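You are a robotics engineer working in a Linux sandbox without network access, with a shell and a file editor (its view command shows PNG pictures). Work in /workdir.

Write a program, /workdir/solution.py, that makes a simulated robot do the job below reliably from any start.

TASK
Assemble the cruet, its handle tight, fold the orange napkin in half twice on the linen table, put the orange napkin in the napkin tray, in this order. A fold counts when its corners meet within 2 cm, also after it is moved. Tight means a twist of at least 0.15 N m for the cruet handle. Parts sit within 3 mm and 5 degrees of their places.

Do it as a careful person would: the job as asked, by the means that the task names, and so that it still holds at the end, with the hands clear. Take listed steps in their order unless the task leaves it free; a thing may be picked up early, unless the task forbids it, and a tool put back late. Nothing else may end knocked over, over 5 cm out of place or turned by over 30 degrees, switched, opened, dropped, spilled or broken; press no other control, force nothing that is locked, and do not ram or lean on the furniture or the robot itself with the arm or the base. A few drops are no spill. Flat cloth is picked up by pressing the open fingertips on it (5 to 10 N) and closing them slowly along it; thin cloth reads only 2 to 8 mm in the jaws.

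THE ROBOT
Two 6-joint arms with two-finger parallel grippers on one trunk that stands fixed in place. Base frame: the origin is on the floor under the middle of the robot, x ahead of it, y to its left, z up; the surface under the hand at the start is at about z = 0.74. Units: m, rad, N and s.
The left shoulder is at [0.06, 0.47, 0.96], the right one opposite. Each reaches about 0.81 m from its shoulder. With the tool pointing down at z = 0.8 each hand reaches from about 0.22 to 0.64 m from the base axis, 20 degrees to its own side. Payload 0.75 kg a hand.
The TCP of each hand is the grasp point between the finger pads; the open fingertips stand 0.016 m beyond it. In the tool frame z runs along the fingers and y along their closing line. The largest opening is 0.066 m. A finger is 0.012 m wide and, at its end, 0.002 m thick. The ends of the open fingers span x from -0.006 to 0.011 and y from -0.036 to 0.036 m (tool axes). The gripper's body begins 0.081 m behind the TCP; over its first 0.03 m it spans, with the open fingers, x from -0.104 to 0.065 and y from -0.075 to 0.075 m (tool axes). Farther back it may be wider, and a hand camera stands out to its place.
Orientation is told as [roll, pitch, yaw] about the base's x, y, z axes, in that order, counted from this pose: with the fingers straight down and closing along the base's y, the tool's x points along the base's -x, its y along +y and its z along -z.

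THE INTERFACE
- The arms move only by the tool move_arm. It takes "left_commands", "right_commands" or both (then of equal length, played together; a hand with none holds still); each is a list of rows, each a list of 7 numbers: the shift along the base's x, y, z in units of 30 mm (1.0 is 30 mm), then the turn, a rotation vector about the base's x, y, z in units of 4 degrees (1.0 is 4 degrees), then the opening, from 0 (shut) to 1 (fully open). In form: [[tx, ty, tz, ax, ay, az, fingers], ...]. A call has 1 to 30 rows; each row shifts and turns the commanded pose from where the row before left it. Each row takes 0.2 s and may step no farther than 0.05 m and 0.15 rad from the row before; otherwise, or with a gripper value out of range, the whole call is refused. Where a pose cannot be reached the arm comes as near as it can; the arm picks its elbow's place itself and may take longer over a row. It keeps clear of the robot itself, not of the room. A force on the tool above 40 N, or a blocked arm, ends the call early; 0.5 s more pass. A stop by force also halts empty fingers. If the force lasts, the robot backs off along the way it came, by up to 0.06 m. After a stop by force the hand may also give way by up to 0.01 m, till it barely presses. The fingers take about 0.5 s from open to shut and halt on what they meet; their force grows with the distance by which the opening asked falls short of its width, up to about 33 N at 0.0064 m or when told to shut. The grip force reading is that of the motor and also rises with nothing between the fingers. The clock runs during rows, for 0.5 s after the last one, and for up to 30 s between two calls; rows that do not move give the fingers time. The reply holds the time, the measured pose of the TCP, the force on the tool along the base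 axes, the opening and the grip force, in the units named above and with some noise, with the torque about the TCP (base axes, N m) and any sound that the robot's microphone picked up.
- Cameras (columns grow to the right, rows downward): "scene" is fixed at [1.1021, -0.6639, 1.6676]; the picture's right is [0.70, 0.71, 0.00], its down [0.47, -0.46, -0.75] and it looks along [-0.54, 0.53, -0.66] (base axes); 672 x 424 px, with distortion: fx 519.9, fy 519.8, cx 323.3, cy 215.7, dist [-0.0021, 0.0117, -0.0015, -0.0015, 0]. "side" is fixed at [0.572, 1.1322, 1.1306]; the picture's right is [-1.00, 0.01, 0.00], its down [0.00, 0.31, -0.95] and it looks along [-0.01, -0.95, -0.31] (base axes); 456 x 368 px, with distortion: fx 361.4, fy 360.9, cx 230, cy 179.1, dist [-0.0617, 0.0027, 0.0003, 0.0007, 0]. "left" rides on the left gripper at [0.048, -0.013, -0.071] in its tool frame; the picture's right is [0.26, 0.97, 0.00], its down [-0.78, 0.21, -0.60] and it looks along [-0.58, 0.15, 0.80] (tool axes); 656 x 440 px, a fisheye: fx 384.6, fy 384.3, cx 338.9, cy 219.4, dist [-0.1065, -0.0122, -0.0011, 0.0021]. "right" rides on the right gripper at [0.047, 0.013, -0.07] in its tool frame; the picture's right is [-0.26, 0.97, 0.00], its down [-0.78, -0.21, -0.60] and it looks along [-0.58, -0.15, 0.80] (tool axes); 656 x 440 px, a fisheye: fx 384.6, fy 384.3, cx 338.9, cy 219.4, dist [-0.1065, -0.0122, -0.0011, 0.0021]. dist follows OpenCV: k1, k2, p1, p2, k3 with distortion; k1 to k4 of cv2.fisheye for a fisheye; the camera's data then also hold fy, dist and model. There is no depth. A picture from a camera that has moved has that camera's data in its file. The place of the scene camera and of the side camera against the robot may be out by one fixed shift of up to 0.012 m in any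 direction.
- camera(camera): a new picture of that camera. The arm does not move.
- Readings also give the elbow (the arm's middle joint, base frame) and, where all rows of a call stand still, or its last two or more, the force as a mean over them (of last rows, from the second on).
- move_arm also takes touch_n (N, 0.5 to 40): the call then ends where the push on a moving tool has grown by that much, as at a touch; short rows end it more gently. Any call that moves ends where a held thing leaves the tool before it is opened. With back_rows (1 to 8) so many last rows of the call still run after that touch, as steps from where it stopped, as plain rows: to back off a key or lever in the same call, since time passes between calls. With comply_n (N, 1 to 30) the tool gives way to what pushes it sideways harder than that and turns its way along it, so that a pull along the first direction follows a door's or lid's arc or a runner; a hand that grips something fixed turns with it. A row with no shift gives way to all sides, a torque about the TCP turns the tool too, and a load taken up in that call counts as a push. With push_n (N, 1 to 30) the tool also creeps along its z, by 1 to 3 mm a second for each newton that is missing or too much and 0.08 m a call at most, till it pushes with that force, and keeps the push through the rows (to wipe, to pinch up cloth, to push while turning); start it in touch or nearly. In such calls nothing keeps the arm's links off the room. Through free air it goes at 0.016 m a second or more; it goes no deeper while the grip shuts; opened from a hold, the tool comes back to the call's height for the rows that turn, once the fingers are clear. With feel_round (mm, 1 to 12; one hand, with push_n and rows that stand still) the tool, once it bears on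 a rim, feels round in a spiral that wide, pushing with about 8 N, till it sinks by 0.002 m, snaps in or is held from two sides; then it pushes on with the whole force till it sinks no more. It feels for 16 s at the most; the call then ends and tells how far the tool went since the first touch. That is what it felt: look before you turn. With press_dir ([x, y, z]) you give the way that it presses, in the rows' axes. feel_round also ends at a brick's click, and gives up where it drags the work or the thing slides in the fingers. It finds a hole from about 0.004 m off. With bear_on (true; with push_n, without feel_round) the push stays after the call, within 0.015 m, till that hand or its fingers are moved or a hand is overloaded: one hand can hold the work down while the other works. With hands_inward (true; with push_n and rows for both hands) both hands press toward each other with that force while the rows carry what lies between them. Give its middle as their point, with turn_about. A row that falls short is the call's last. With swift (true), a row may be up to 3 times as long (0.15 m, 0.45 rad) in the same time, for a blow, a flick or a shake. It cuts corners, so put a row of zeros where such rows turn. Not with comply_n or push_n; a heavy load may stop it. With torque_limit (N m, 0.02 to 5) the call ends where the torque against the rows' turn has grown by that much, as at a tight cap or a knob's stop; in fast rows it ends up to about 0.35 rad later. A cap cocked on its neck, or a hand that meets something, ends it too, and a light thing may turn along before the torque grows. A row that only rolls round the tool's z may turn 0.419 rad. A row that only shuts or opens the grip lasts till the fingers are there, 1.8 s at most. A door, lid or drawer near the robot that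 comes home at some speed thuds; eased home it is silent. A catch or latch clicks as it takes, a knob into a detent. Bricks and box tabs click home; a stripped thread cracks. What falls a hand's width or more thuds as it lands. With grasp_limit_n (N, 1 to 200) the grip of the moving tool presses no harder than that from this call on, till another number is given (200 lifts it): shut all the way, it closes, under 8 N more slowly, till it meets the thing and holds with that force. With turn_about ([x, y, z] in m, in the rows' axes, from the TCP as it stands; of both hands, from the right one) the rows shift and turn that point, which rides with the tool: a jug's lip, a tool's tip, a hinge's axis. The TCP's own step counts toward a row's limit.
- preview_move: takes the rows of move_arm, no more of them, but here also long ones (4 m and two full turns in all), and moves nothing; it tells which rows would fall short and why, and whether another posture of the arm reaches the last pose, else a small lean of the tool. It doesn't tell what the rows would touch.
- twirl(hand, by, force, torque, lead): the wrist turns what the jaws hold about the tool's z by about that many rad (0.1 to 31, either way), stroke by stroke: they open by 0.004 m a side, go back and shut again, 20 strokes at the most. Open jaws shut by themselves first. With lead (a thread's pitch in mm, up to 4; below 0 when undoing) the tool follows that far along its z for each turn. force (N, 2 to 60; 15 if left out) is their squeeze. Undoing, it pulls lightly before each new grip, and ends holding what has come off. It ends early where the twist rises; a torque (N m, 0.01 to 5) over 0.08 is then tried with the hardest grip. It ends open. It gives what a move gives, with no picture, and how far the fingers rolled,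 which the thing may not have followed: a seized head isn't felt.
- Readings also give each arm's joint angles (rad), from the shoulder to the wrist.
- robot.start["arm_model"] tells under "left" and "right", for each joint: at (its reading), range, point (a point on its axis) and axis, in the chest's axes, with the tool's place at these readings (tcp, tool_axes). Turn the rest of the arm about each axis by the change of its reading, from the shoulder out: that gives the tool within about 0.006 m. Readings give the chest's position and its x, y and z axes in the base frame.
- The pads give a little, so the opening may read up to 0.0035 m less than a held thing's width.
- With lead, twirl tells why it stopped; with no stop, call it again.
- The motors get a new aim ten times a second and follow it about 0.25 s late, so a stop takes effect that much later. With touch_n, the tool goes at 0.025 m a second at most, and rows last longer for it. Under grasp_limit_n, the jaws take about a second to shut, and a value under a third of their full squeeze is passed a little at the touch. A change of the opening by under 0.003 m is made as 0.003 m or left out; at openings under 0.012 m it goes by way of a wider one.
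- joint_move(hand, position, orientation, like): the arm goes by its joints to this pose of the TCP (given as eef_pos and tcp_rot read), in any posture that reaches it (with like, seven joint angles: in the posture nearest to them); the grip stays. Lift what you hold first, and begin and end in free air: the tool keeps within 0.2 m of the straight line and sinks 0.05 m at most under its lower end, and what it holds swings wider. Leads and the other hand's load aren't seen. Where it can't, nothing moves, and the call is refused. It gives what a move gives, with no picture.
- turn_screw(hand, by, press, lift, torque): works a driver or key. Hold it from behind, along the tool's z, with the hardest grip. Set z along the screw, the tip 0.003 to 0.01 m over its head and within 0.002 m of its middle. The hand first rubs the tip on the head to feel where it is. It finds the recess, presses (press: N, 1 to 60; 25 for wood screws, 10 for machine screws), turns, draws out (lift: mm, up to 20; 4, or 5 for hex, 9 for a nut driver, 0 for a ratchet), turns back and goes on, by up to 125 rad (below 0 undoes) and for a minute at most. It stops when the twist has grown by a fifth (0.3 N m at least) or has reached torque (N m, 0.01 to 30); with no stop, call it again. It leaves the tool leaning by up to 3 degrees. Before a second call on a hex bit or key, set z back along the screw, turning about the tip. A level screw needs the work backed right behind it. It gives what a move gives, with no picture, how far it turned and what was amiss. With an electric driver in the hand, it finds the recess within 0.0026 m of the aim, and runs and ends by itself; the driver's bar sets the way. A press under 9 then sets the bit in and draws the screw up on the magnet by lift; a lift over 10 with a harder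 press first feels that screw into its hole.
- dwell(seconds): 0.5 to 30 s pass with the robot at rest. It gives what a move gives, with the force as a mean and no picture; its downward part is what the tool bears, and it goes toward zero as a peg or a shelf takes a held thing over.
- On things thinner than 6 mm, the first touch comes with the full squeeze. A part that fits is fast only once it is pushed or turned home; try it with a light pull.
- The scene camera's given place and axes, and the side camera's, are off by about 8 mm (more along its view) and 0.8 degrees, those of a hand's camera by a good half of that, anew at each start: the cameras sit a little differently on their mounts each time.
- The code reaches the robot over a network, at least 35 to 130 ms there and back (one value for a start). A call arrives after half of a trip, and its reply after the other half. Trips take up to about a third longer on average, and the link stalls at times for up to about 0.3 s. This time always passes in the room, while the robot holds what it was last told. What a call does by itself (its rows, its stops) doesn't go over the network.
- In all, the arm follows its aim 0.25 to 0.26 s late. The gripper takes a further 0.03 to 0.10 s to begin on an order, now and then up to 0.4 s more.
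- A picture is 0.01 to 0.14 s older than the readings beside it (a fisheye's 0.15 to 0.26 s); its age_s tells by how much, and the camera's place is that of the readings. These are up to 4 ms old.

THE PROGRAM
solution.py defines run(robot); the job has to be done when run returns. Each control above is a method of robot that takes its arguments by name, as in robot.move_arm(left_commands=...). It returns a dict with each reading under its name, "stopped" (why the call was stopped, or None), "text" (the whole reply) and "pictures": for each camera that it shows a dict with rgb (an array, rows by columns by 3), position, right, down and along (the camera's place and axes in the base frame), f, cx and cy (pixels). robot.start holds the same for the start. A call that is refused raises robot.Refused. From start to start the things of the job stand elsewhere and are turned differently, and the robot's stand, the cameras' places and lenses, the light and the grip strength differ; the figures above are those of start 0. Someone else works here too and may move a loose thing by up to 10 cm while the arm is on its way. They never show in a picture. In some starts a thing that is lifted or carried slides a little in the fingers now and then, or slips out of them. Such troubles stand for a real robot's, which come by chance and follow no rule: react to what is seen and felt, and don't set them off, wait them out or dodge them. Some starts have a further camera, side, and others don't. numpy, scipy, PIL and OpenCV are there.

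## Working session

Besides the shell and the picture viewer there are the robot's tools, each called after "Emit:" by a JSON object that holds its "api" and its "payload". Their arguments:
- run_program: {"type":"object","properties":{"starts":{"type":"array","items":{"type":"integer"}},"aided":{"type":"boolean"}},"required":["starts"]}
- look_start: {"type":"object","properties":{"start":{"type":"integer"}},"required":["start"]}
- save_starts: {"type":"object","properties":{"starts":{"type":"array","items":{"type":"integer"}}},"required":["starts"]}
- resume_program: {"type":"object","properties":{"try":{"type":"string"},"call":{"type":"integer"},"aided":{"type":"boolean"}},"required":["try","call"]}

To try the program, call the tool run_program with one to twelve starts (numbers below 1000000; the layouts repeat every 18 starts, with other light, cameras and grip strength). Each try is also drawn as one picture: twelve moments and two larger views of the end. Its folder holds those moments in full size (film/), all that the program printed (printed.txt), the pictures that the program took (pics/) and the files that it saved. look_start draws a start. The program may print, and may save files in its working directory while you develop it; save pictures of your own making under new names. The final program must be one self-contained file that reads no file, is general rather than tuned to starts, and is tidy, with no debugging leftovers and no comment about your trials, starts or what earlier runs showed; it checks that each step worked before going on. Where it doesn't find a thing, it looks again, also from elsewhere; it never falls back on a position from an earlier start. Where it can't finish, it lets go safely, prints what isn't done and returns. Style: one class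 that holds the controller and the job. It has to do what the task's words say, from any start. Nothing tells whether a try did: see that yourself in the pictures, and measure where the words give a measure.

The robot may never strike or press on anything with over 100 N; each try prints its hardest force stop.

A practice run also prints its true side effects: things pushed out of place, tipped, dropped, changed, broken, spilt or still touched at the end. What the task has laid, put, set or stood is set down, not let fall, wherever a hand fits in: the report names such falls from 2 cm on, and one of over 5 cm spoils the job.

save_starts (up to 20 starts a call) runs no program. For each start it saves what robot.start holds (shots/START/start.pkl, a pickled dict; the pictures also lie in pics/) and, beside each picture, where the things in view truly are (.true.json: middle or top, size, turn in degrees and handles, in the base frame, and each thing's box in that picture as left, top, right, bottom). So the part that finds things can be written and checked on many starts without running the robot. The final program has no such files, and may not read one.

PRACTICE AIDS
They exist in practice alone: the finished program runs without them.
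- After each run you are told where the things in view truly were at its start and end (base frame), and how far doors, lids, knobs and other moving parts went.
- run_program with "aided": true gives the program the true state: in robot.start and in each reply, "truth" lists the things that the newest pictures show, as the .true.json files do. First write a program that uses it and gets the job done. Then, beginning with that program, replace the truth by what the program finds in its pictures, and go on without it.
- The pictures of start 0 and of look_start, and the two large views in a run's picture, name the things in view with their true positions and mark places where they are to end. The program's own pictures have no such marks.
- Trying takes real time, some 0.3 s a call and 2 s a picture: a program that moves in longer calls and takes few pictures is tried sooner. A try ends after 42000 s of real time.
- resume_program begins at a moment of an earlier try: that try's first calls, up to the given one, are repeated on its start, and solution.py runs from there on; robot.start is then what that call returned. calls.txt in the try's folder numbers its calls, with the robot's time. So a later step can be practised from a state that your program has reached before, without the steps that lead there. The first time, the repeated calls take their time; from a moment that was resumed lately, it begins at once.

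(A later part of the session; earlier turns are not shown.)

View /workdir/tmp/m.png

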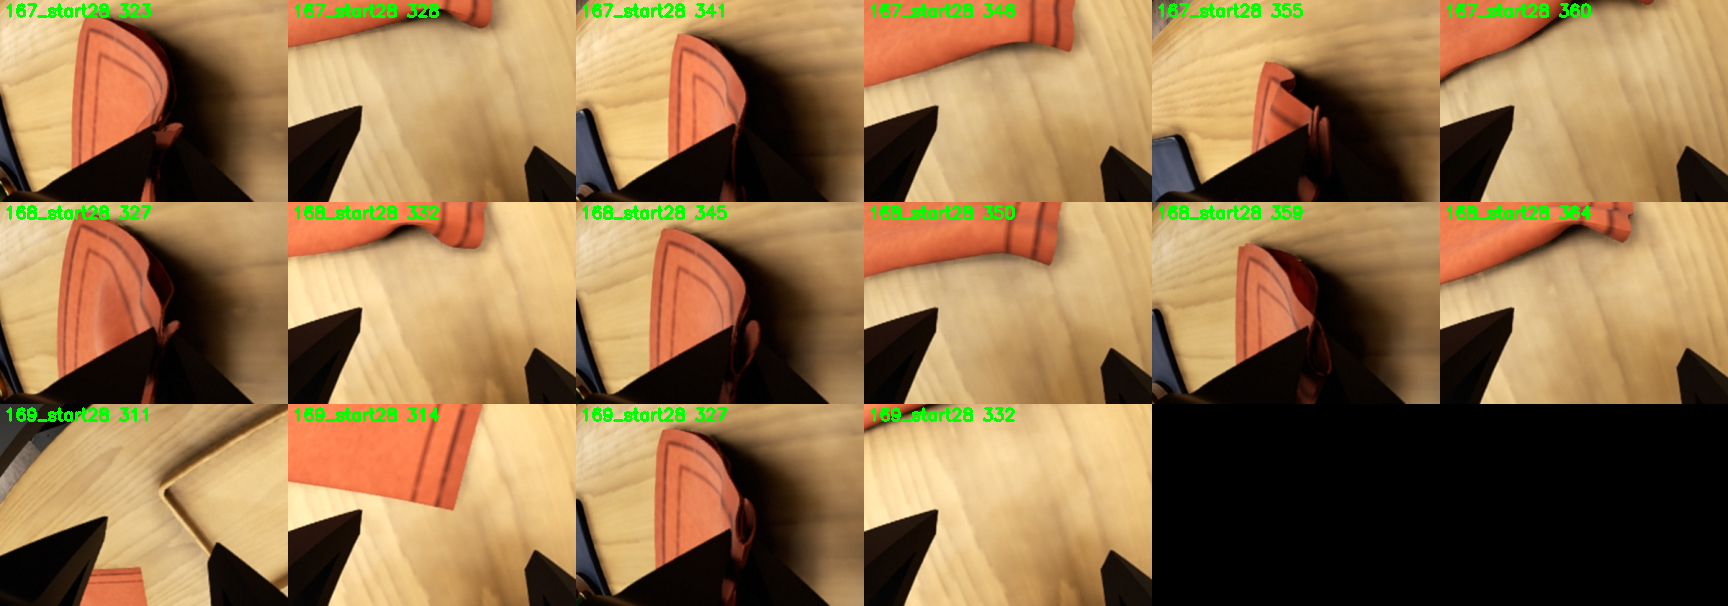

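```bash
cd /workdir && cat src/70_napkin.py
```

```text
    # ---- Taking hold of cloth ----

    def press(self, hand, pose):
        """Go down from a pose until the fingertips press with about 7 N; returns the place that they are kept from."""
        self.settle(hand, pose, TIPS, 0.0015)
        level, depth = self.tips(hand)[2], 0.012
        for _ in range(4):
            self.lower(hand, depth, step=0.004)
            level -= depth
            depth = 0.0045 - (self.tips(hand)[2] - level)
            if depth < 0.0008:
                break
        return at_height(self.tips(hand), level)

    def outward(self, hand, place):
        return bearing(heading(place - self.arms[hand].true.points[0]))

    def shut(self, hand, poses, openings):
        """Shut the fingers slowly on the napkin while the hand goes through poses."""
        self.taken[hand] = poses[-1]
        if self.follow({hand: poses}, rest=5, openings=openings):
            self.set_opening([hand], 0, rows=6)

    def pinch(self, hand, poses, openings, give=0.0):
        """Press the fingertips down from the first pose and shut them slowly, along the others."""
        (place, tool), self.arms[hand].opening = poses[0], openings[0]
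        self.move({hand: (place + 0.06 * UP, tool)})
        self.check_unmoved([hand])
        self.move({hand: (place + 0.005 * UP, tool)}, step=0.02)
        shift = self.press(hand, poses[0]) - place - tool @ TIPS + give - 0.003 * self.outward(hand, place)
        self.shut(hand, [(place + shift, tool) for place, tool in poses], openings)
        self.check_hold([hand])

    def nip(self, hand, spot, yaw):
        """Pinch up a pleat that runs along yaw."""
        self.pinch(hand, [self.tips_at(hand, spot + 0.009 * UP, pointing_down(yaw))] * 7, np.linspace(0.044, 0, 7))

    def scoop(self, hand, spot, yaw, slope):
        """Take up an edge on the left of yaw: one finger rests on a spot while the other sweeps the edge up to it."""
        openings = np.linspace(0.062, 0, 9)
        poses = [self.tips_at(hand, off(Record(origin=spot, yaw=yaw), 0, opening / 2, 0.01),
                              turn(-tilt * bearing(yaw)) @ pointing_down(yaw))
                 for opening, tilt in zip(openings, slope + np.linspace(0.01, 0.05, 9))]
        self.pinch(hand, poses, openings, 0.003 * bearing(yaw - np.pi / 2))

    def spade_pose(self, hand, corner, style, ahead, aside, height=0.006, progress=1.0, swivel=0.0):
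        """The pose with one finger slanting above the other, the lower one's tip ahead and inboard of a corner."""
        side, roll = SIDE[hand], np.interp(progress, (0, 1), style.rolls)
        yaw = corner.yaw - side * (style.slant + 0.8 * roll + swivel)
        tool = pitched(hand, yaw, style.pitch - swivel / 8, 0.0, style.spin - side * roll)
        tips = off(corner, ahead, -side * aside, height) + (style.opening / 2 + 0.002) * upper_side(tool)
        return tips - tool @ TIPS, tool

    def slip_under(self, hand, corner, style, entry):
        """Slip the lower finger under a raised edge, so far from its corner, and slide it to where it is to grip."""
        self.arms[hand].opening = style.opening
        goals = [{hand: self.spade_pose(hand, corner, style, *point)} for point in (
            (-0.02, entry - 0.008, 0.035, 0), (-0.022, entry, style.height, 0), (0.018, entry, style.height, 0),
            (0.018, max(entry - 0.04, style.grip[1]), 0.006, 0.67), style.grip)]
        self.move(*goals[:2])
        self.move(*goals[2:], step=0.01)

    def margin(self, hand, corner, style):
        """How far the cloth reaches outward from the lower finger; somewhat too far if its edge is out of sight."""
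        (ahead, aside), outward = style.grip, np.arange(0, 0.045, 0.001)
        line = np.array([[off(corner, ahead + 0.01, SIDE[hand] * (out - aside), 0.007) for out in outward]])
        votes = cloth_votes(self.look(hand), line)[0]
        return outward[votes > 0].max(initial=0 if (votes < 0).any() else aside + 0.012)

    def grip_corner(self, hand, corner, style):
        """Shift along the edge that lies on the lower finger until its corner is where it should be, and grip."""
        for _ in range(4):
            excess = self.margin(hand, corner, style) - style.grip[1]
            shift = excess if abs(excess) > 0.0055 else 0.0
            if shift:
                corner.origin = off(corner, 0, SIDE[hand] * shift)
                self.move({hand: self.spade_pose(hand, corner, style, *style.grip)}, step=0.005)
            if shift <= 0:
                break
        self.grips[hand] = Record(margin=style.grip[1] + excess - shift, spin=style.spin)
        self.shut_on_lower_finger(hand, corner, style)

    def shut_on_lower_finger(self, hand, corner, style):
        place, tool = self.spade_pose(hand, corner, style, *style.grip, swivel=style.swivel)
        if style.swivel:
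            self.move({hand: (place, tool)}, step=0.01)
        openings = np.linspace(style.opening, 0, 7)
        self.shut(hand, [(place + (opening - style.opening) / 2 * upper_side(tool), tool) for opening in openings], openings)

    def hover(self, hand, corner, style, height):
        spot = off(corner, 0, SIDE[hand] * (height - 0.05), height)
        self.move({hand: self.holding(hand, spot, pitched(hand, corner.yaw, 0.15, style.lean, style.spin))}, step=0.035)

    def find_corner(self, hand, corner, style):
        """The place of a corner, seen from close above."""
        side, self.arms[hand].opening = SIDE[hand], OPENING
        self.hover(hand, corner, style, 0.06)
        seen = fit_edges([self.look(hand)], corner, [(0.06, 0), (0, 0), (0, -0.04 * side)][::side], 0.05, 0.5)
        if not seen:
            raise Missed("a corner of the napkin is not where it should be")
        return seen.origin

    def take_corner(self, hand, corner, raised, style):
        """Grip a corner flat, by way of a point of its hem that the other hand has raised; returns the corner."""
        for closeness in (1.0, 0.85):
            place = self.find_corner(hand, corner, style)
            corner = Record(origin=place, yaw=heading(raised - place) + SIDE[hand] * np.pi / 2)
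            self.check_hold(set(HANDS) - {hand})
            self.slip_under(hand, corner, style, norm((raised - place)[:2]) - closeness * style.gap)
            self.grip_corner(hand, corner, style)
            if self.holds_cloth(hand):
                return corner
            self.lift_off([hand])
        raise Missed("a corner of the napkin could not be gripped")

    def holding(self, hand, spot, tool, way=None):
        """The pose with the fingertips at a spot, leaning that way, or from the shoulder, as far as it takes to reach."""
        axis = np.cross(self.outward(hand, spot) if way is None else way, UP)
        poses = [(spot - leaning @ TIPS, leaning) for leaning in (turn(lean * axis) @ tool for lean in np.arange(0, 1.1, 0.03))]
        return next((pose for pose in poses if self.reaches(hand, pose)), poses[-1])

    def holds_cloth(self, hand):
        return 0.0008 < self.width(hand) < 0.014

    def check_hold(self, hands):
        if not all(map(self.holds_cloth, hands)):
            raise Missed("the napkin is not in the fingers")

    def drop_flaps(self, poses, way, width):
        """Open the hands with the fingers on the cloth's side at rest, so that the held corners fall flat that way."""
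        openings = np.linspace(0, width, 5)
        paths = {}
        for hand, (place, tool) in poses.items():
            aside = at_height(tool[:, 1] * np.sign(tool[:, 1] @ way), abs(tool[2, 1]))
            paths[hand] = [self.holding(hand, place + tool @ TIPS + opening / 2 * aside, tool) for opening in openings]
        self.follow(paths, rest=3, openings=openings)
        self.lift_off(poses, 0.004 * way)

    def lift_off(self, hands, shift=0.0):
        self.move(*[{hand: self.holding(hand, self.tips(hand) + shift + rise * UP, self.pose(hand)[1]) for hand in hands}
                    for rise in (0.005, 0.08)], step=0.015)

    def let_go(self, hands):
        self.set_opening(hands, 0.06)
        self.lift_off(hands)

    def set_down(self):
        """Take what the hands hold of the napkin back to where they took it, let it go and draw the hands out."""
        poses = {hand: (place + 0.015 * UP, tool) for hand, (place, tool) in self.taken.items()
                 if self.arms[hand].opening == 0 and self.holds_cloth(hand)}
        for hand in set(HANDS) - set(poses):
            self.draw_out(hand)
        if poses:
            self.move(poses, step=0.015, touch_n=15)
            self.set_opening(poses, 0.035)
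        for hand in poses:
            self.draw_out(hand)

    def draw_out(self, hand):
        self.lift_off([hand], -0.045 * at_height(self.pose(hand)[1][:, 2], 0))

    # ---- Folding the napkin ----

    def slide_napkin(self, hem):
        """Draw the open napkin by its leading half until its near hem lies where both hands can slip under it."""
        def at(hand, frame, height):
            spot = off(frame, 0.255 if shift[0] > -0.015 else 0.06, 0.135 * SIDE[hand], height)
            return self.tips_at(hand, spot, pointing_down(heading(self.outward(hand, spot))))

        shift, spin = OPEN_HEM.origin - hem.origin, OPEN_HEM.yaw - hem.yaw
        self.set_opening(HANDS, 0.015, rows=1)
        self.move({hand: at(hand, hem, 0.07) for hand in HANDS})
        self.check_unmoved(HANDS)
        self.move({hand: at(hand, hem, 0.02) for hand in HANDS})
        frames = [Record(origin=hem.origin + t * shift, yaw=hem.yaw + t * spin) for t in np.linspace(0, 1, 20)]
        levels = {hand: self.press(hand, at(hand, hem, 0.01))[2] - TABLE_Z for hand in HANDS}
        self.follow({hand: [at(hand, frame, levels[hand]) for frame in frames] for hand in HANDS}, push_n=4)
        self.lift_off(HANDS)

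    def take_hem(self, hem):
        """Take the near hem by its corners: each hand in turn raises it for the other."""
        self.nip("left", off(hem, 0.012), hem.yaw)
        tool = turn(-0.65 * bearing(hem.yaw)) @ pointing_down(hem.yaw - 0.25)
        self.move({"left": self.holding("left", off(hem, 0.02, 0, 0.06), tool)}, step=0.015)
        corner = Record(origin=off(hem, -0.015, -0.135), yaw=hem.yaw - 0.1)
        self.take_corner("right", corner, off(hem, 0.008), UNDER_PLEAT)
        self.let_go(["left"])
        corner = Record(origin=off(hem, -0.02, 0.13), yaw=hem.yaw + 0.1)
        self.hover("left", corner, UNDER_CORNER, 0.1)
        self.move({"right": self.holding("right", RAISED_CORNER, pitched("right", 0.3, -0.1, 0.3))})
        self.take_corner("left", corner, RAISED_CORNER - [0.022, 0, 0], UNDER_CORNER)

    def off_centre(self):
        """How far left of the held hem's middle the middle between the hands is."""
        return (self.grips["right"].margin - self.grips["left"].margin) / 2

    def hem_poses(self, hem, ahead, height, pitch=0.0, lean=0.28):
        """Poses that hold the hem by its corners, ahead of the line on which it is to lie."""
        return {hand: self.holding(hand, off(hem, ahead, self.off_centre() + SIDE[hand] * self.span / 2, height),
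                                   pitched(hand, hem.yaw, pitch, lean, grip.spin), bearing(hem.yaw) if pitch < 0 else None)
                for hand, grip in self.grips.items()}

    def lower_hem(self, hem, by_corners):
        """The hem that lies on the table under the hands, found by its corners or else by its line alone."""
        views = [self.look(camera) for camera in ("scene", *HANDS)]
        if by_corners:
            return fit_edges(views, hem, [(0.04, HALF), (0, HALF), (0, -HALF), (0.04, -HALF)], 0.03, 0.12) or hem
        line = fit_edges(views, hem, [(0, HALF - 0.02), (0, 0.02 - HALF)], 0.03, 0.08) or hem
        return Record(origin=off(hem, (line.origin - hem.origin) @ bearing(line.yaw)), yaw=line.yaw)

    def stretch(self, hem, length, *point):
        """Part the hands until the edge between them holds them back."""
        for self.span in length - sum(grip.margin for grip in self.grips.values()) + np.arange(-0.012, 0.05, 0.007):
            self.move(self.hem_poses(hem, *point), step=0.018, rest=2)
            lag = self.span - norm(self.tips("left") - self.tips("right"))
            if lag > 0.005:
                break
        self.span -= lag - 0.002
        self.check_hold(HANDS)

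    def hang(self):
        """Lift the napkin over the place where it is to lie."""
        self.stretch(OPEN_HEM, 2 * HALF, 0.05, 0.13)
        self.move(self.hem_poses(OPEN_HEM, 0.09, 0.35), self.hem_poses(FOLDED_HEM, -0.02, 0.35), step=0.02, rest=10)

    def lay_folded(self):
        """Lay the lower half of the hanging napkin down and bring the upper half back over it."""
        hem = Record(origin=off(FOLDED_HEM, 0.003, -0.008), yaw=FOLDED_HEM.yaw + 0.015)
        for index, leg in enumerate(LAYING):
            self.check_hold(HANDS)
            hem = self.lower_hem(hem, index > 1) if index else hem
            aim = Record(origin=off(hem, *CREEP[:2]), yaw=hem.yaw + CREEP[2])
            self.move(*[self.hem_poses(aim, *point) for point in leg], step=0.012)
        self.drop_flaps(self.hem_poses(aim, *LAYING[-1][-1]), -bearing(hem.yaw), 0.04)

    def take_pair(self, fold, pair):
        """The left hand scoops up the fold and raises the strip's end for the right to grip its two open corners."""
        fold.origin = self.find_corner("left", fold, UNDER_PAIR)
        self.scoop("left", off(fold, 0.017, -0.048), fold.yaw, -0.025)
        top = off(fold, 0.023, -0.07, 0.06)
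        self.move({"left": self.holding("left", top, turn(-0.55 * bearing(fold.yaw)) @ pointing_down(fold.yaw))}, step=0.015)
        pair.origin = self.take_corner("right", pair, top - 0.02 * bearing(fold.yaw), UNDER_FOLD).origin

    def take_fold(self, fold, pair):
        """The left hand lets the fold go and grips its corner flat, by way of the hem that the right now raises."""
        tool = pitched("right", pair.yaw + UNDER_FOLD.slant + UNDER_FOLD.swivel, 0.7, 0.0, -0.1)
        poses = {"left": self.holding("left", off(fold, 0.015, -0.055, 0.04), self.pose("left")[1])}
        self.move({"right": self.holding("right", off(pair, *UNDER_FOLD.grip, 0.02), tool), **poses}, step=0.01)
        self.drop_flaps(poses, bearing(fold.yaw + np.pi / 2), 0.05)
        fold = Record(origin=off(fold, -0.015, -0.01), yaw=fold.yaw)
        self.hover("left", fold, UNDER_PAIR, 0.08)
        self.move({"right": self.holding("right", off(pair, 0.024, 0.046, 0.06), tool)}, step=0.01)
        self.take_corner("left", fold, off(pair, 0.004, 0.046), UNDER_PAIR)

    def far_end(self, end, radius):
        """The strip's end that lies on the table, found by its two free corners."""
        half = STRIP / 2
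        views, pair = [self.look(camera) for camera in ("scene", *HANDS)], Record(origin=off(end, 0, -half), yaw=end.yaw)
        pair = fit_edges(views, pair, [(-0.08, 0), (0, 0), (0, 0.16)], radius, 4 * radius) or pair
        return Record(origin=off(pair, 0.003, 0.021 + self.span / 2 - self.off_centre()), yaw=pair.yaw + 0.01)

    def flip_end(self):
        """Draw the strip within reach by its near end and turn that end over onto the far one."""
        end = FAR_END
        self.stretch(end, STRIP, -0.17, 0.09, 0.2, 0.42)
        for leg, radius in zip(FLIPPING, (0.0, 0.07, 0.03)):
            self.check_hold(HANDS)
            end = self.far_end(end, radius) if radius else end
            self.move(*[self.hem_poses(end, *point, 0.42) for point in leg], step=0.012)
        self.drop_flaps(self.hem_poses(end, *FLIPPING[-1][-1], 0.42), bearing(end.yaw), 0.04)

    def near_hem(self):
        napkin = self.find_napkin(SPREAD)
        return Record(origin=napkin.corners[:2].mean(0), yaw=heading(napkin.corners[0] - napkin.corners[1]) - np.pi / 2)

    def first_fold(self):
        hem = self.near_hem()
        for slack in (0.015, 0.03):
            if norm(hem.origin - OPEN_HEM.origin) > slack or abs(hem.yaw - OPEN_HEM.yaw) > 3.5 * slack:
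                self.slide_napkin(hem)
                hem = self.near_hem()
        self.take_hem(hem)
        self.hang()
        self.lay_folded()
        self.find_napkin(HALVED)

    def second_fold(self):
        strip = self.find_napkin(HALVED)
        fold, pair = [Record(origin=corner, yaw=strip.yaw) for corner in strip.corners[:2]]
        self.take_pair(fold, pair)
        self.take_fold(fold, pair)
        self.flip_end()
        self.find_napkin(QUARTERED)

    # ---- Putting the napkin away ----

    def take_side(self, square):
        """Grip all layers flat at the middle of the first fold, which the right hand raises by the second."""
        spine = Record(origin=square.corners[0], yaw=square.yaw)
        side = Record(origin=off(spine, HALF), yaw=spine.yaw - np.pi / 2)
        self.scoop("right", off(spine, 0.045, -0.028), spine.yaw + np.pi / 2, 0.03)
        self.move({"right": self.holding("right", off(spine, 0.04, -0.035, 0.055), pitched("right", spine.yaw, 0.55, 0.4))}, step=0.01)
        self.move({"left": self.spade_pose("left", side, UNDER_SIDE, -0.08, 0.06, 0.12)}, step=0.035)
        self.slip_under("left", side, UNDER_SIDE, 0.105)
        self.move({"right": self.holding("right", off(spine, 0.04, -0.035, 0.02), pitched("right", spine.yaw, 0.55, 0.4))}, step=0.01)
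        self.shut_on_lower_finger("left", side, UNDER_SIDE)
        self.check_hold(["left"])
        self.drop_flaps({"right": self.pose("right")}, -bearing(spine.yaw), 0.05)
        self.move({"right": self.holding("right", off(spine, 0, -0.25, 0.22), pointing_down(0.9))}, step=0.04)
        return side

    def lay_in_tray(self, side, tray):
        """Draw the folded napkin over the tray's rim and lay it down on the floor of the tray."""
        def at(spot, yaw, pitch):
            return {"left": self.holding("left", spot, pitched("left", yaw, pitch, 0.0, UNDER_SIDE.spin))}

        path = [at(off(tray, ahead, 0, height), tray.yaw - np.pi, pitch) for ahead, height, pitch in CARRYING]
        self.move(at(self.tips("left") + 0.03 * UP, side.yaw, 0.7), *path, step=0.012)
        self.drop_flaps(path[-1], bearing(tray.yaw), 0.03)

    def put_away(self):
        tray = self.find_tray()
        side = self.take_side(self.find_napkin(QUARTERED))
        again = square_rim([self.look("scene")], tray.origin)
        if again and again.merit > SURE and norm(again.origin - tray.origin) > 0.012:
            tray = again
        self.lay_in_tray(side, tray)
        inside = (self.find_napkin(QUARTERED).points - tray.origin) @ turn(UP * tray.yaw)[:, :2]
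        if np.mean(np.abs(inside).max(1) < RIM / 2) < 0.95:
            raise Unfinished("the napkin is not within the tray's rim")
```

```bash
cd /workdir && cat src/10_head.py src/80_run.py && cat dev/n4.py && cat solution.py && cat tmp/whole.py
```

```text
"""Assemble the cruet, fold the orange napkin twice and lay it in the napkin tray."""
import re
from types import SimpleNamespace as Record

import cv2
import numpy as np
from scipy.optimize import least_squares
from scipy.spatial.transform import Rotation

HANDS = ("left", "right")
UP = np.array([0.0, 0.0, 1.0])
UPRIGHT = np.eye(3)
FINGERS_DOWN = np.diag([-1.0, 1.0, -1.0])
JOINTS = [0, 1, 3, 4, 5, 6]           # the readings that belong to real joints
OPENING = 0.066
TIP = 0.016                           # fingertips beyond the TCP
TIPS = np.array([0.0033, 0, TIP])     # their middle, in the tool frame
TABLE_Z = 0.74
TRAY_Z = TABLE_Z + 0.004              # floor of the cruet tray
CLOTH_Z = TABLE_Z + 0.001
SIDE = {"left": 1, "right": -1}

# A joint rests off its aim by its sag and its friction; both grow with gravity's lever (m).
SAG = np.array([0.0, 0.026, 0.018, 0.063, 0.040, 0.0])
FRICTION = np.array([0.0045, 0.001, 0.0, 0.0033, 0.0024, 0.0057])
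FRICTION_BY_LEVER = np.array([0.0, 0.0154, 0.028, 0.058, 0.018, 0.0])

# How far an arm may be from its model (joints, shift, base tilt, turn of its camera), and the scene camera.
ARM_DOUBT = np.r_[np.radians([1.2, 0.5, 0.5, 3, 3, 3]), [0.004] * 3, np.radians([0.3, 0.3, 0.4, 0.4, 0.4])]
SCENE_DOUBT = np.r_[[0.01] * 3, [0.012] * 3]

# How far a thing's place (3) and turn (3) may be from where it is expected.
ROUGH = [0.02, 0.02, 0.01, 0.06, 0.06, 0.2]
STANDING = [0.01, 0.01, 0.0015, 0.002, 0.002, 0.1]
GRIPPED = [0.005, 0.001, 0.005, 0.004, 0.04, 0.001]

# Merits of a match between a shape and a picture.
LIKELY, SURE = 0.45, 0.6
NO_MATCH = Record(merit=0.0)

# Straight edges of a finger's silhouette and two convex blocks that cover it:
# tool frame, y counted outward from the pad.
FINGER_EDGES = np.array([[(15.48, 17.39, -20), (8.2, 1.69, 16)],
                         [(7.5, 0.07, 15.86), (-1, 0.07, 15.86)],
                         [(-1.62, 0.07, 15.86), (-15.74, 3.94, -25)]]) / 1000
FINGER_BLOCKS = np.array([
    [(8.5, 0, 16), (-2, 0, 16), (8.5, 2, 16), (-2, 2, 16),
     (20, 5, -42), (20, 28, -42), (-22, 5, -42), (-22, 28, -42)],
    [(-22, 5, -42), (-22, 30, -42), (28, 6, -45), (28, 32, -45),
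     (28, 7, -64), (28, 32, -64), (-32, 8, -70), (-32, 45, -70)]]) / 1000


def turned_shape(solids, circles, rims=()):
    """A thing made of upright tubes (x, y, inner r, outer r, z0, z1) with circular edges (x, y, r, z)."""
    return Record(solids=np.array(solids) / 1000, circles=np.array([*rims, *circles]) / 1000, rims=len(rims))


def pot_shape(r):
    return turned_shape([(0, 0, 0, r, 0, 46), (0, 0, 0, 0.8 * r, 52, 58)],
                        [(0, 0, 0.8 * r, 58), (0, 0, 0.8 * r, 52), (0, 0, r, 46), (0, 0, r, 1.3)])


# grip_z: height of the fingertips on the part; seat: its place on the stand (m).
PARTS = {
    "column": Record(shape=turned_shape([(0, 0, 0, 10.3, 0, 55)], [(0, 0, 10.3, 55), (0, 0, 3.1, 55), (0, 0, 10.3, 0)]),
                     radius=0.0103, height=0.055, grip_z=0.02, seat=np.array([0, 0, 0.012]), colour="brown"),
    "handle": Record(shape=turned_shape([(0, 0, 0, 12.5, 20, 35.7), (0, 0, 0, 11, 0, 10.5), (0, 0, 0, 9, 36, 39)],
                                        [(0, 0, 12.5, 35.7), (0, 0, 12.5, 20), (0, 0, 11, 10.5), (0, 0, 11, 0)]),
                     radius=0.0125, height=0.041, grip_z=0.007, seat=np.array([0, 0, 0.067]), colour="gold"),
    "mustard": Record(shape=pot_shape(23.9), radius=0.024, height=0.062, grip_z=0.02,
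                      seat=np.array([-0.0333, -0.0333, 0.012]), colour="gold"),
    "oregano": Record(shape=pot_shape(18.4), radius=0.0185, height=0.062, grip_z=0.02,
                      seat=np.array([-0.0333, 0.0333, 0.012]), colour="green"),
    "pepper": Record(shape=pot_shape(20.9), radius=0.021, height=0.062, grip_z=0.02,
                     seat=np.array([0.0333, 0.0333, 0.012]), colour="black"),
    "salt": Record(shape=pot_shape(16), radius=0.016, height=0.062, grip_z=0.02,
                   seat=np.array([0.0333, -0.0333, 0.012]), colour="white"),
}
POTS = ("mustard", "oregano", "pepper", "salt")
RINGS = [(*PARTS[name].seat[:2] * 1000, PARTS[name].radius * 1000 + 4) for name in POTS]
RING_Z = 0.024
ROD_Z = 0.078
THREAD_Z = 0.070
CLEAR_Z = TRAY_Z + ROD_Z + 0.013      # above all of the cruet but its fitted handle
STAND_RADIUS = 0.0764
STAND = turned_shape(
    [(0, 0, 0, 76.4, 9, 12), (0, 0, 0, 2.8, 12, 76)] + [(x, y, r - 3.5, r, 12, 24) for x, y, r in RINGS],
    [(0, 0, 76.4, 12.3)] + [(x, y, r - inset, z) for x, y, r in RINGS for inset, z in ((3.5, 24), (0, 12.3), (3.5, 12))],
    [(x, y, r, 24) for x, y, r in RINGS])
BRASS = np.array([0.3, 0.7, -0.8])    # colour weights under which a ring's rim stands out

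# Strokes that screw the handle on; for the last one the pads, which hold best, lie on its knob.
RUN_DOWN = Record(angle=4.0, step=0.135, grip_z=0.01, push=0.003)
NIP_UP = Record(angle=0.6, step=0.03, grip_z=0.022, push=0.007)
TIGHT = 0.15

HALF = 0.177                          # of the napkin's side
RIM, RIM_Z = 0.23, TABLE_Z + 0.03     # the napkin tray's rim

# Where the arms reach well: the middle of the open napkin's near hem and of the folded one's, each facing
# into the cloth, and the point to which the strip's end is drawn before it is turned over.
OPEN_HEM = Record(origin=np.array([0.352, -0.01, CLOTH_Z]), yaw=0.0)
FOLDED_HEM = Record(origin=np.array([0.456, -0.1, CLOTH_Z]), yaw=0.94)
FAR_END = Record(origin=np.array([0.48, -0.05, CLOTH_Z]), yaw=-0.25)
RAISED_CORNER = np.array([0.395, -0.115, TABLE_Z + 0.16])
STRIP = 0.168

# How the napkin lies after no, one and two folds.
SPREAD = Record(name="open", size=(2 * HALF, 2 * HALF), yaw=OPEN_HEM.yaw)
HALVED = Record(name="folded in half", size=(2 * HALF, HALF), yaw=FOLDED_HEM.yaw - np.pi / 2)
QUARTERED = Record(name="folded twice", size=(HALF, HALF), yaw=FAR_END.yaw)
CREEP = (-0.0055, -0.007, 0.009)


def under(slant, rolls, gap=0.03, opening=0.06, height=0.005, grip=(0.025, 0.024), swivel=0.0, lean=0.0,
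          pitch=0.78, spin=0.0):
    """A way to slip the lower finger under a raised hem.

    slant: of the hand to the hem; rolls: of the hand as it enters and as it grips; gap: from the raised point;
    height: of the lower finger's tip; grip: how far from the corner's two edges; swivel: further slant for the grip;
    lean: of the hand as it looks for the corner; pitch, spin: of the tool."""
    return Record(**locals())


UNDER_PLEAT = under(0.25, (0.5, 0.0), opening=0.055)
UNDER_CORNER = under(0.3, (0.6, 0.0), gap=0.078, opening=OPENING, height=0.007)
UNDER_FOLD = under(0.5, (0.4, 0.0), grip=(0.022, 0.024), swivel=0.65)
UNDER_PAIR = under(0.35, (0.55, 0.55), grip=(0.022, 0.024), lean=0.35, pitch=0.7, spin=np.pi)
UNDER_SIDE = under(0.0, (0.35, 0.0), opening=0.055, grip=(0.028, 0.085), spin=np.pi)

# Paths of the fingertips (ahead, height, pitch and the left hand's roll), with a look before each new leg.
LAYING = (((-0.02, 0.342), (0.06, 0.292), (0.16, 0.19, 0.1)),
          ((0.175, 0.128, 0.2), (0.125, 0.09, 0.5), (0.065, 0.035, 0.4, 0.1)),
          ((0.029, 0.012, 0.15),))
FLIPPING = (((-0.205, 0.17, -0.15),),
            ((-0.168, 0.158, -0.35), (-0.1, 0.092, -0.5), (-0.07, 0.06, -0.5)),
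            ((-0.038, 0.022, -0.55), (-0.024, 0.006, -0.55)))
CARRYING = ((-0.17, 0.085, 0.7), (-0.06, 0.08, 0.7), (0.02, 0.05, 0.6), (0.05, 0.014, 0.3))


class Unfinished(Exception):
    """A step that could not be done."""


class Missed(Unfinished):
    """A try at the napkin that failed and may be made again."""


    # ---- The whole job ----

    def persist(self, step):
        """Do a step, beginning anew when the napkin was missed."""
        for attempts_left in (3, 2, 1, 0):
            try:
                return step()
            except Missed:
                if not attempts_left:
                    raise
                self.set_down()

    def run(self):
        steps = [("looking round", self.survey), ("assembling the cruet", self.assemble_cruet),
                 ("the napkin's first fold", self.first_fold), ("its second fold", self.second_fold),
                 ("putting it in the napkin tray", self.put_away)]
        try:
            while steps:
                self.persist(steps[0][1])
                steps.pop(0)
            print("The cruet is assembled and the folded napkin lies in its tray.")
        except (Unfinished, self.robot.Refused) as trouble:
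            print(f"Stopped because {trouble}. Not done: {', '.join(name for name, _ in steps)}.")
            self.set_down()
        self.stand_back()


def run(robot):
    Job(robot).run()
"""tracing on top of the napkin pipeline"""
from tr import *
import os,job
del Exp.tips
def variant():
    n=int(open('/workdir/tmp/variant').read()); open('/workdir/tmp/variant','w').write(str(n+1)); return n
def i(v): return str(np.round(np.array(v)*1e3).astype(int).tolist()).replace(', ',',')
def rel(f,p): return (p-at_height(f.origin,0))@turn(UP*f.yaw)
_fit=job.fit_edges
class N4(Trace):
    grips={}; stage=0; limit=.035; busy=('orange napkin',)
    def __init__(j,robot,state=None):
        super().__init__(robot,state)
        for h in HANDS: j.arms[h].ranges=np.array([[-3.054,3.054],[-1.815,1.2217],[.035,3.107],[-3.054,3.054],[-1.83,2.199],[-3.054,3.054]])
        def fit(views,frame,path,*a):
            r=_fit(views,frame,path,*a); C=j.T(False)[0]
            if not r: print(f'[{j.robot.n}] NO FIT',i(rel(frame,C))); return r
            K=np.array(path)[1:-1]; Q=rel(r,C)
            print(f'[{j.robot.n}] fit {r.merit:.2f} moved',i(rel(frame,r.origin)[:2]),i(r.yaw-frame.yaw),'true',*[f'{k}'+i(Q[k,:2]-p) for p in K for k in range(4) if norm(Q[k]-[*p,0])<.03]); j.frame=r
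            return r
        job.fit_edges=fit
    def watch(j):
        j.busy=tuple(set(j.busy)|{'orange napkin'}); super().watch()
    def T(j,new=True):
        if new: j.robot.camera(camera='scene')
        t=j.robot.true('orange napkin')
        return (np.array(t['own_corners'])-UP*.74,t['top_z']-.74) if t else (np.zeros((4,3)),0)
    def W(j): return 'w'+i([j.width(h)*10 for h in HANDS])
    def state(j,l,yaw=None,new=True):
        C,top=j.T(new); M=turn(UP*(j.frame.yaw if yaw is None else yaw))[:,:2]
        pairs=((0,3),(1,2)) if j.stage<2 else ((3,2),(0,2),(1,2),(0,3),(0,1),(3,1)); g=max(norm(C[a]-C[b]) for a,b in pairs)
        print(f'[{j.robot.n}] ##',l,*[f'{a}-{b}'+i((C[a]-C[b])@M) for a,b in pairs[:3]],'z',i(C[:,2]),'gap',i(g),'top',i(top))
        return g
    def C(j,l,*cams):
        j.pics(*cams); C,top=j.T(); print(f'[{j.robot.n}]',l,i(C),j.W(),*[h[0]+i(j.tips(h)-UP*.74) for h in HANDS]); return C+UP*.74
    def held_at(j,hand,new=False):
        C=j.T(new)[0]+UP*.74; return hand[0]+' '+' '.join(f'{k}'+i((C[k]-j.tips(hand))@j.pose(hand)[1]) for k in range(4) if norm(C[k]-j.tips(hand))<.07 and C[k,2]>.746)
    def find_napkin(j,*a,**k):
        n=super().find_napkin(*a,**k); C=j.T(False)[0]
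        print(f'[{j.robot.n}] found',i(n.corners[:,:2]),'size',i(n.size),'yaw',round(n.yaw,2),'fill',round(n.area/n.size.prod(),2),'err',i([e for e in (norm((C-c)[:,:2]).min() for c in n.corners) if e<.06])); return n
    def find_tray(j):
        t=super().find_tray(); T=j.robot.true('napkin tray'); print(f'[{j.robot.n}] tray',round(t.merit,2),i(t.origin),round(np.degrees(t.yaw)),T and (i(T['centre']),T['yaw'])); return t
    def shut_on_lower_finger(j,h,corner,style):
        C=j.T(False)[0]; Q=rel(corner,C)
        print(f'[{j.robot.n}] margin',i(j.grips[h].margin),'moved',i(rel(corner,j.frame.origin)[1]),'tip',i(rel(corner,j.tips(h)-UP*.74-(j.width(h)/2+.002)*upper_side(j.pose(h)[1]))),*[f'{k}'+i(Q[k]) for k in range(4) if norm(Q[k])<.07]); return super().shut_on_lower_finger(h,corner,style)
    def shut(j,h,*a):
        super().shut(h,*a); print(f'[{j.robot.n}] shut',j.W(),j.held_at(h,True))
    def set_down(j):
        print(f'[{j.robot.n}] FAIL set_down',sys.exc_info()[1]); super().set_down()
    def check_unmoved(j,hands):
        P=j.napkin.points[None,::5]; V=[]; look=j.look; j.look=lambda c:V.append(look(c)) or V[-1]
        try: super().check_unmoved(hands)
        finally: del j.look; v=sum(cloth_votes(x,P)/norm(P-x.place) for x in V); print(f'[{j.robot.n}] unmoved {np.mean(v<0):.3f} {np.mean(v>0):.2f}')
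    def first_fold(j): j.save('cruet'); super().first_fold()
    def take_fold(j,*a):
        j.args=a; j.save('pair'); super().take_fold(*a)
    def take_hem(j,hem):
        j.hem=hem; j.save('take'); return super().take_hem(hem)
    def hang(j):
        j.save('two'); super().hang(); print('span',i(j.span),j.W(),j.held_at('left',True),j.held_at('right')); j.save('hang')
    def drop_flaps(j,poses,*a):
        j.T(); print(f'[{j.robot.n}] drop',j.W(),*[j.held_at(h)+' at'+i(rel(j.frame,j.tips(h))-UP*.74) for h in poses],i(rel(j.frame,j.T(False)[0])[1:3]) if j.stage==1 else ''); super().drop_flaps(poses,*a)
    def lay_folded(j,*a):
        r=super().lay_folded(*a); j.stage=1; j.state('fold1'); j.save('fold1'); return r
    def flip_end(j,*a):
        j.args=a; j.save('held2'); r=super().flip_end(*a); j.stage=2; j.state(f'fold2 span {j.span:.3f}'); j.save('fold2'); return r
    def top_view(j):
        c=j.robot.true('orange napkin')['centre']; j.set_opening(HANDS,.066,1)
        j.move({'left':j.holding('left',np.array([c[0]-.06,c[1]+.07,.92]),pointing_down(-.9)),'right':j.holding('right',np.array([.3,-.24,.97]),pointing_down(.9))},step=.04); j.pics('left'); print('TOP',j.robot.n)
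    def scoop(j,*a):
        super().scoop(*a)
        if j.stage==2: j.state('held3',new=False)
    def lay_in_tray(j,*a):
        j.state('held4'); j.args=a; j.save('held4')
        super().lay_in_tray(*a); j.move({'left':viewpoint(at_height(a[1].origin,TABLE_Z),.2,0,.06)}); j.pics('left'); j.state('tray',0); print(j.robot.true('napkin tray')['centre'],i(np.array(j.robot.true('orange napkin')['corners'])-a[1].origin))
import sys; sys.path[:0]=['/workdir/dev']
from x1 import *
def run(robot):
    j=X(robot,'154_start28/fold1'); v=variant(); j.start(); f=j.F
    for k in range(3): j.deep(*[(.076,.15,.02),(.056,.02,.02),(.092,.15,.02)][v])
import sys; sys.path[:0]=['/workdir/dev']
from n4 import *
def run(robot): N4(robot).run()
```

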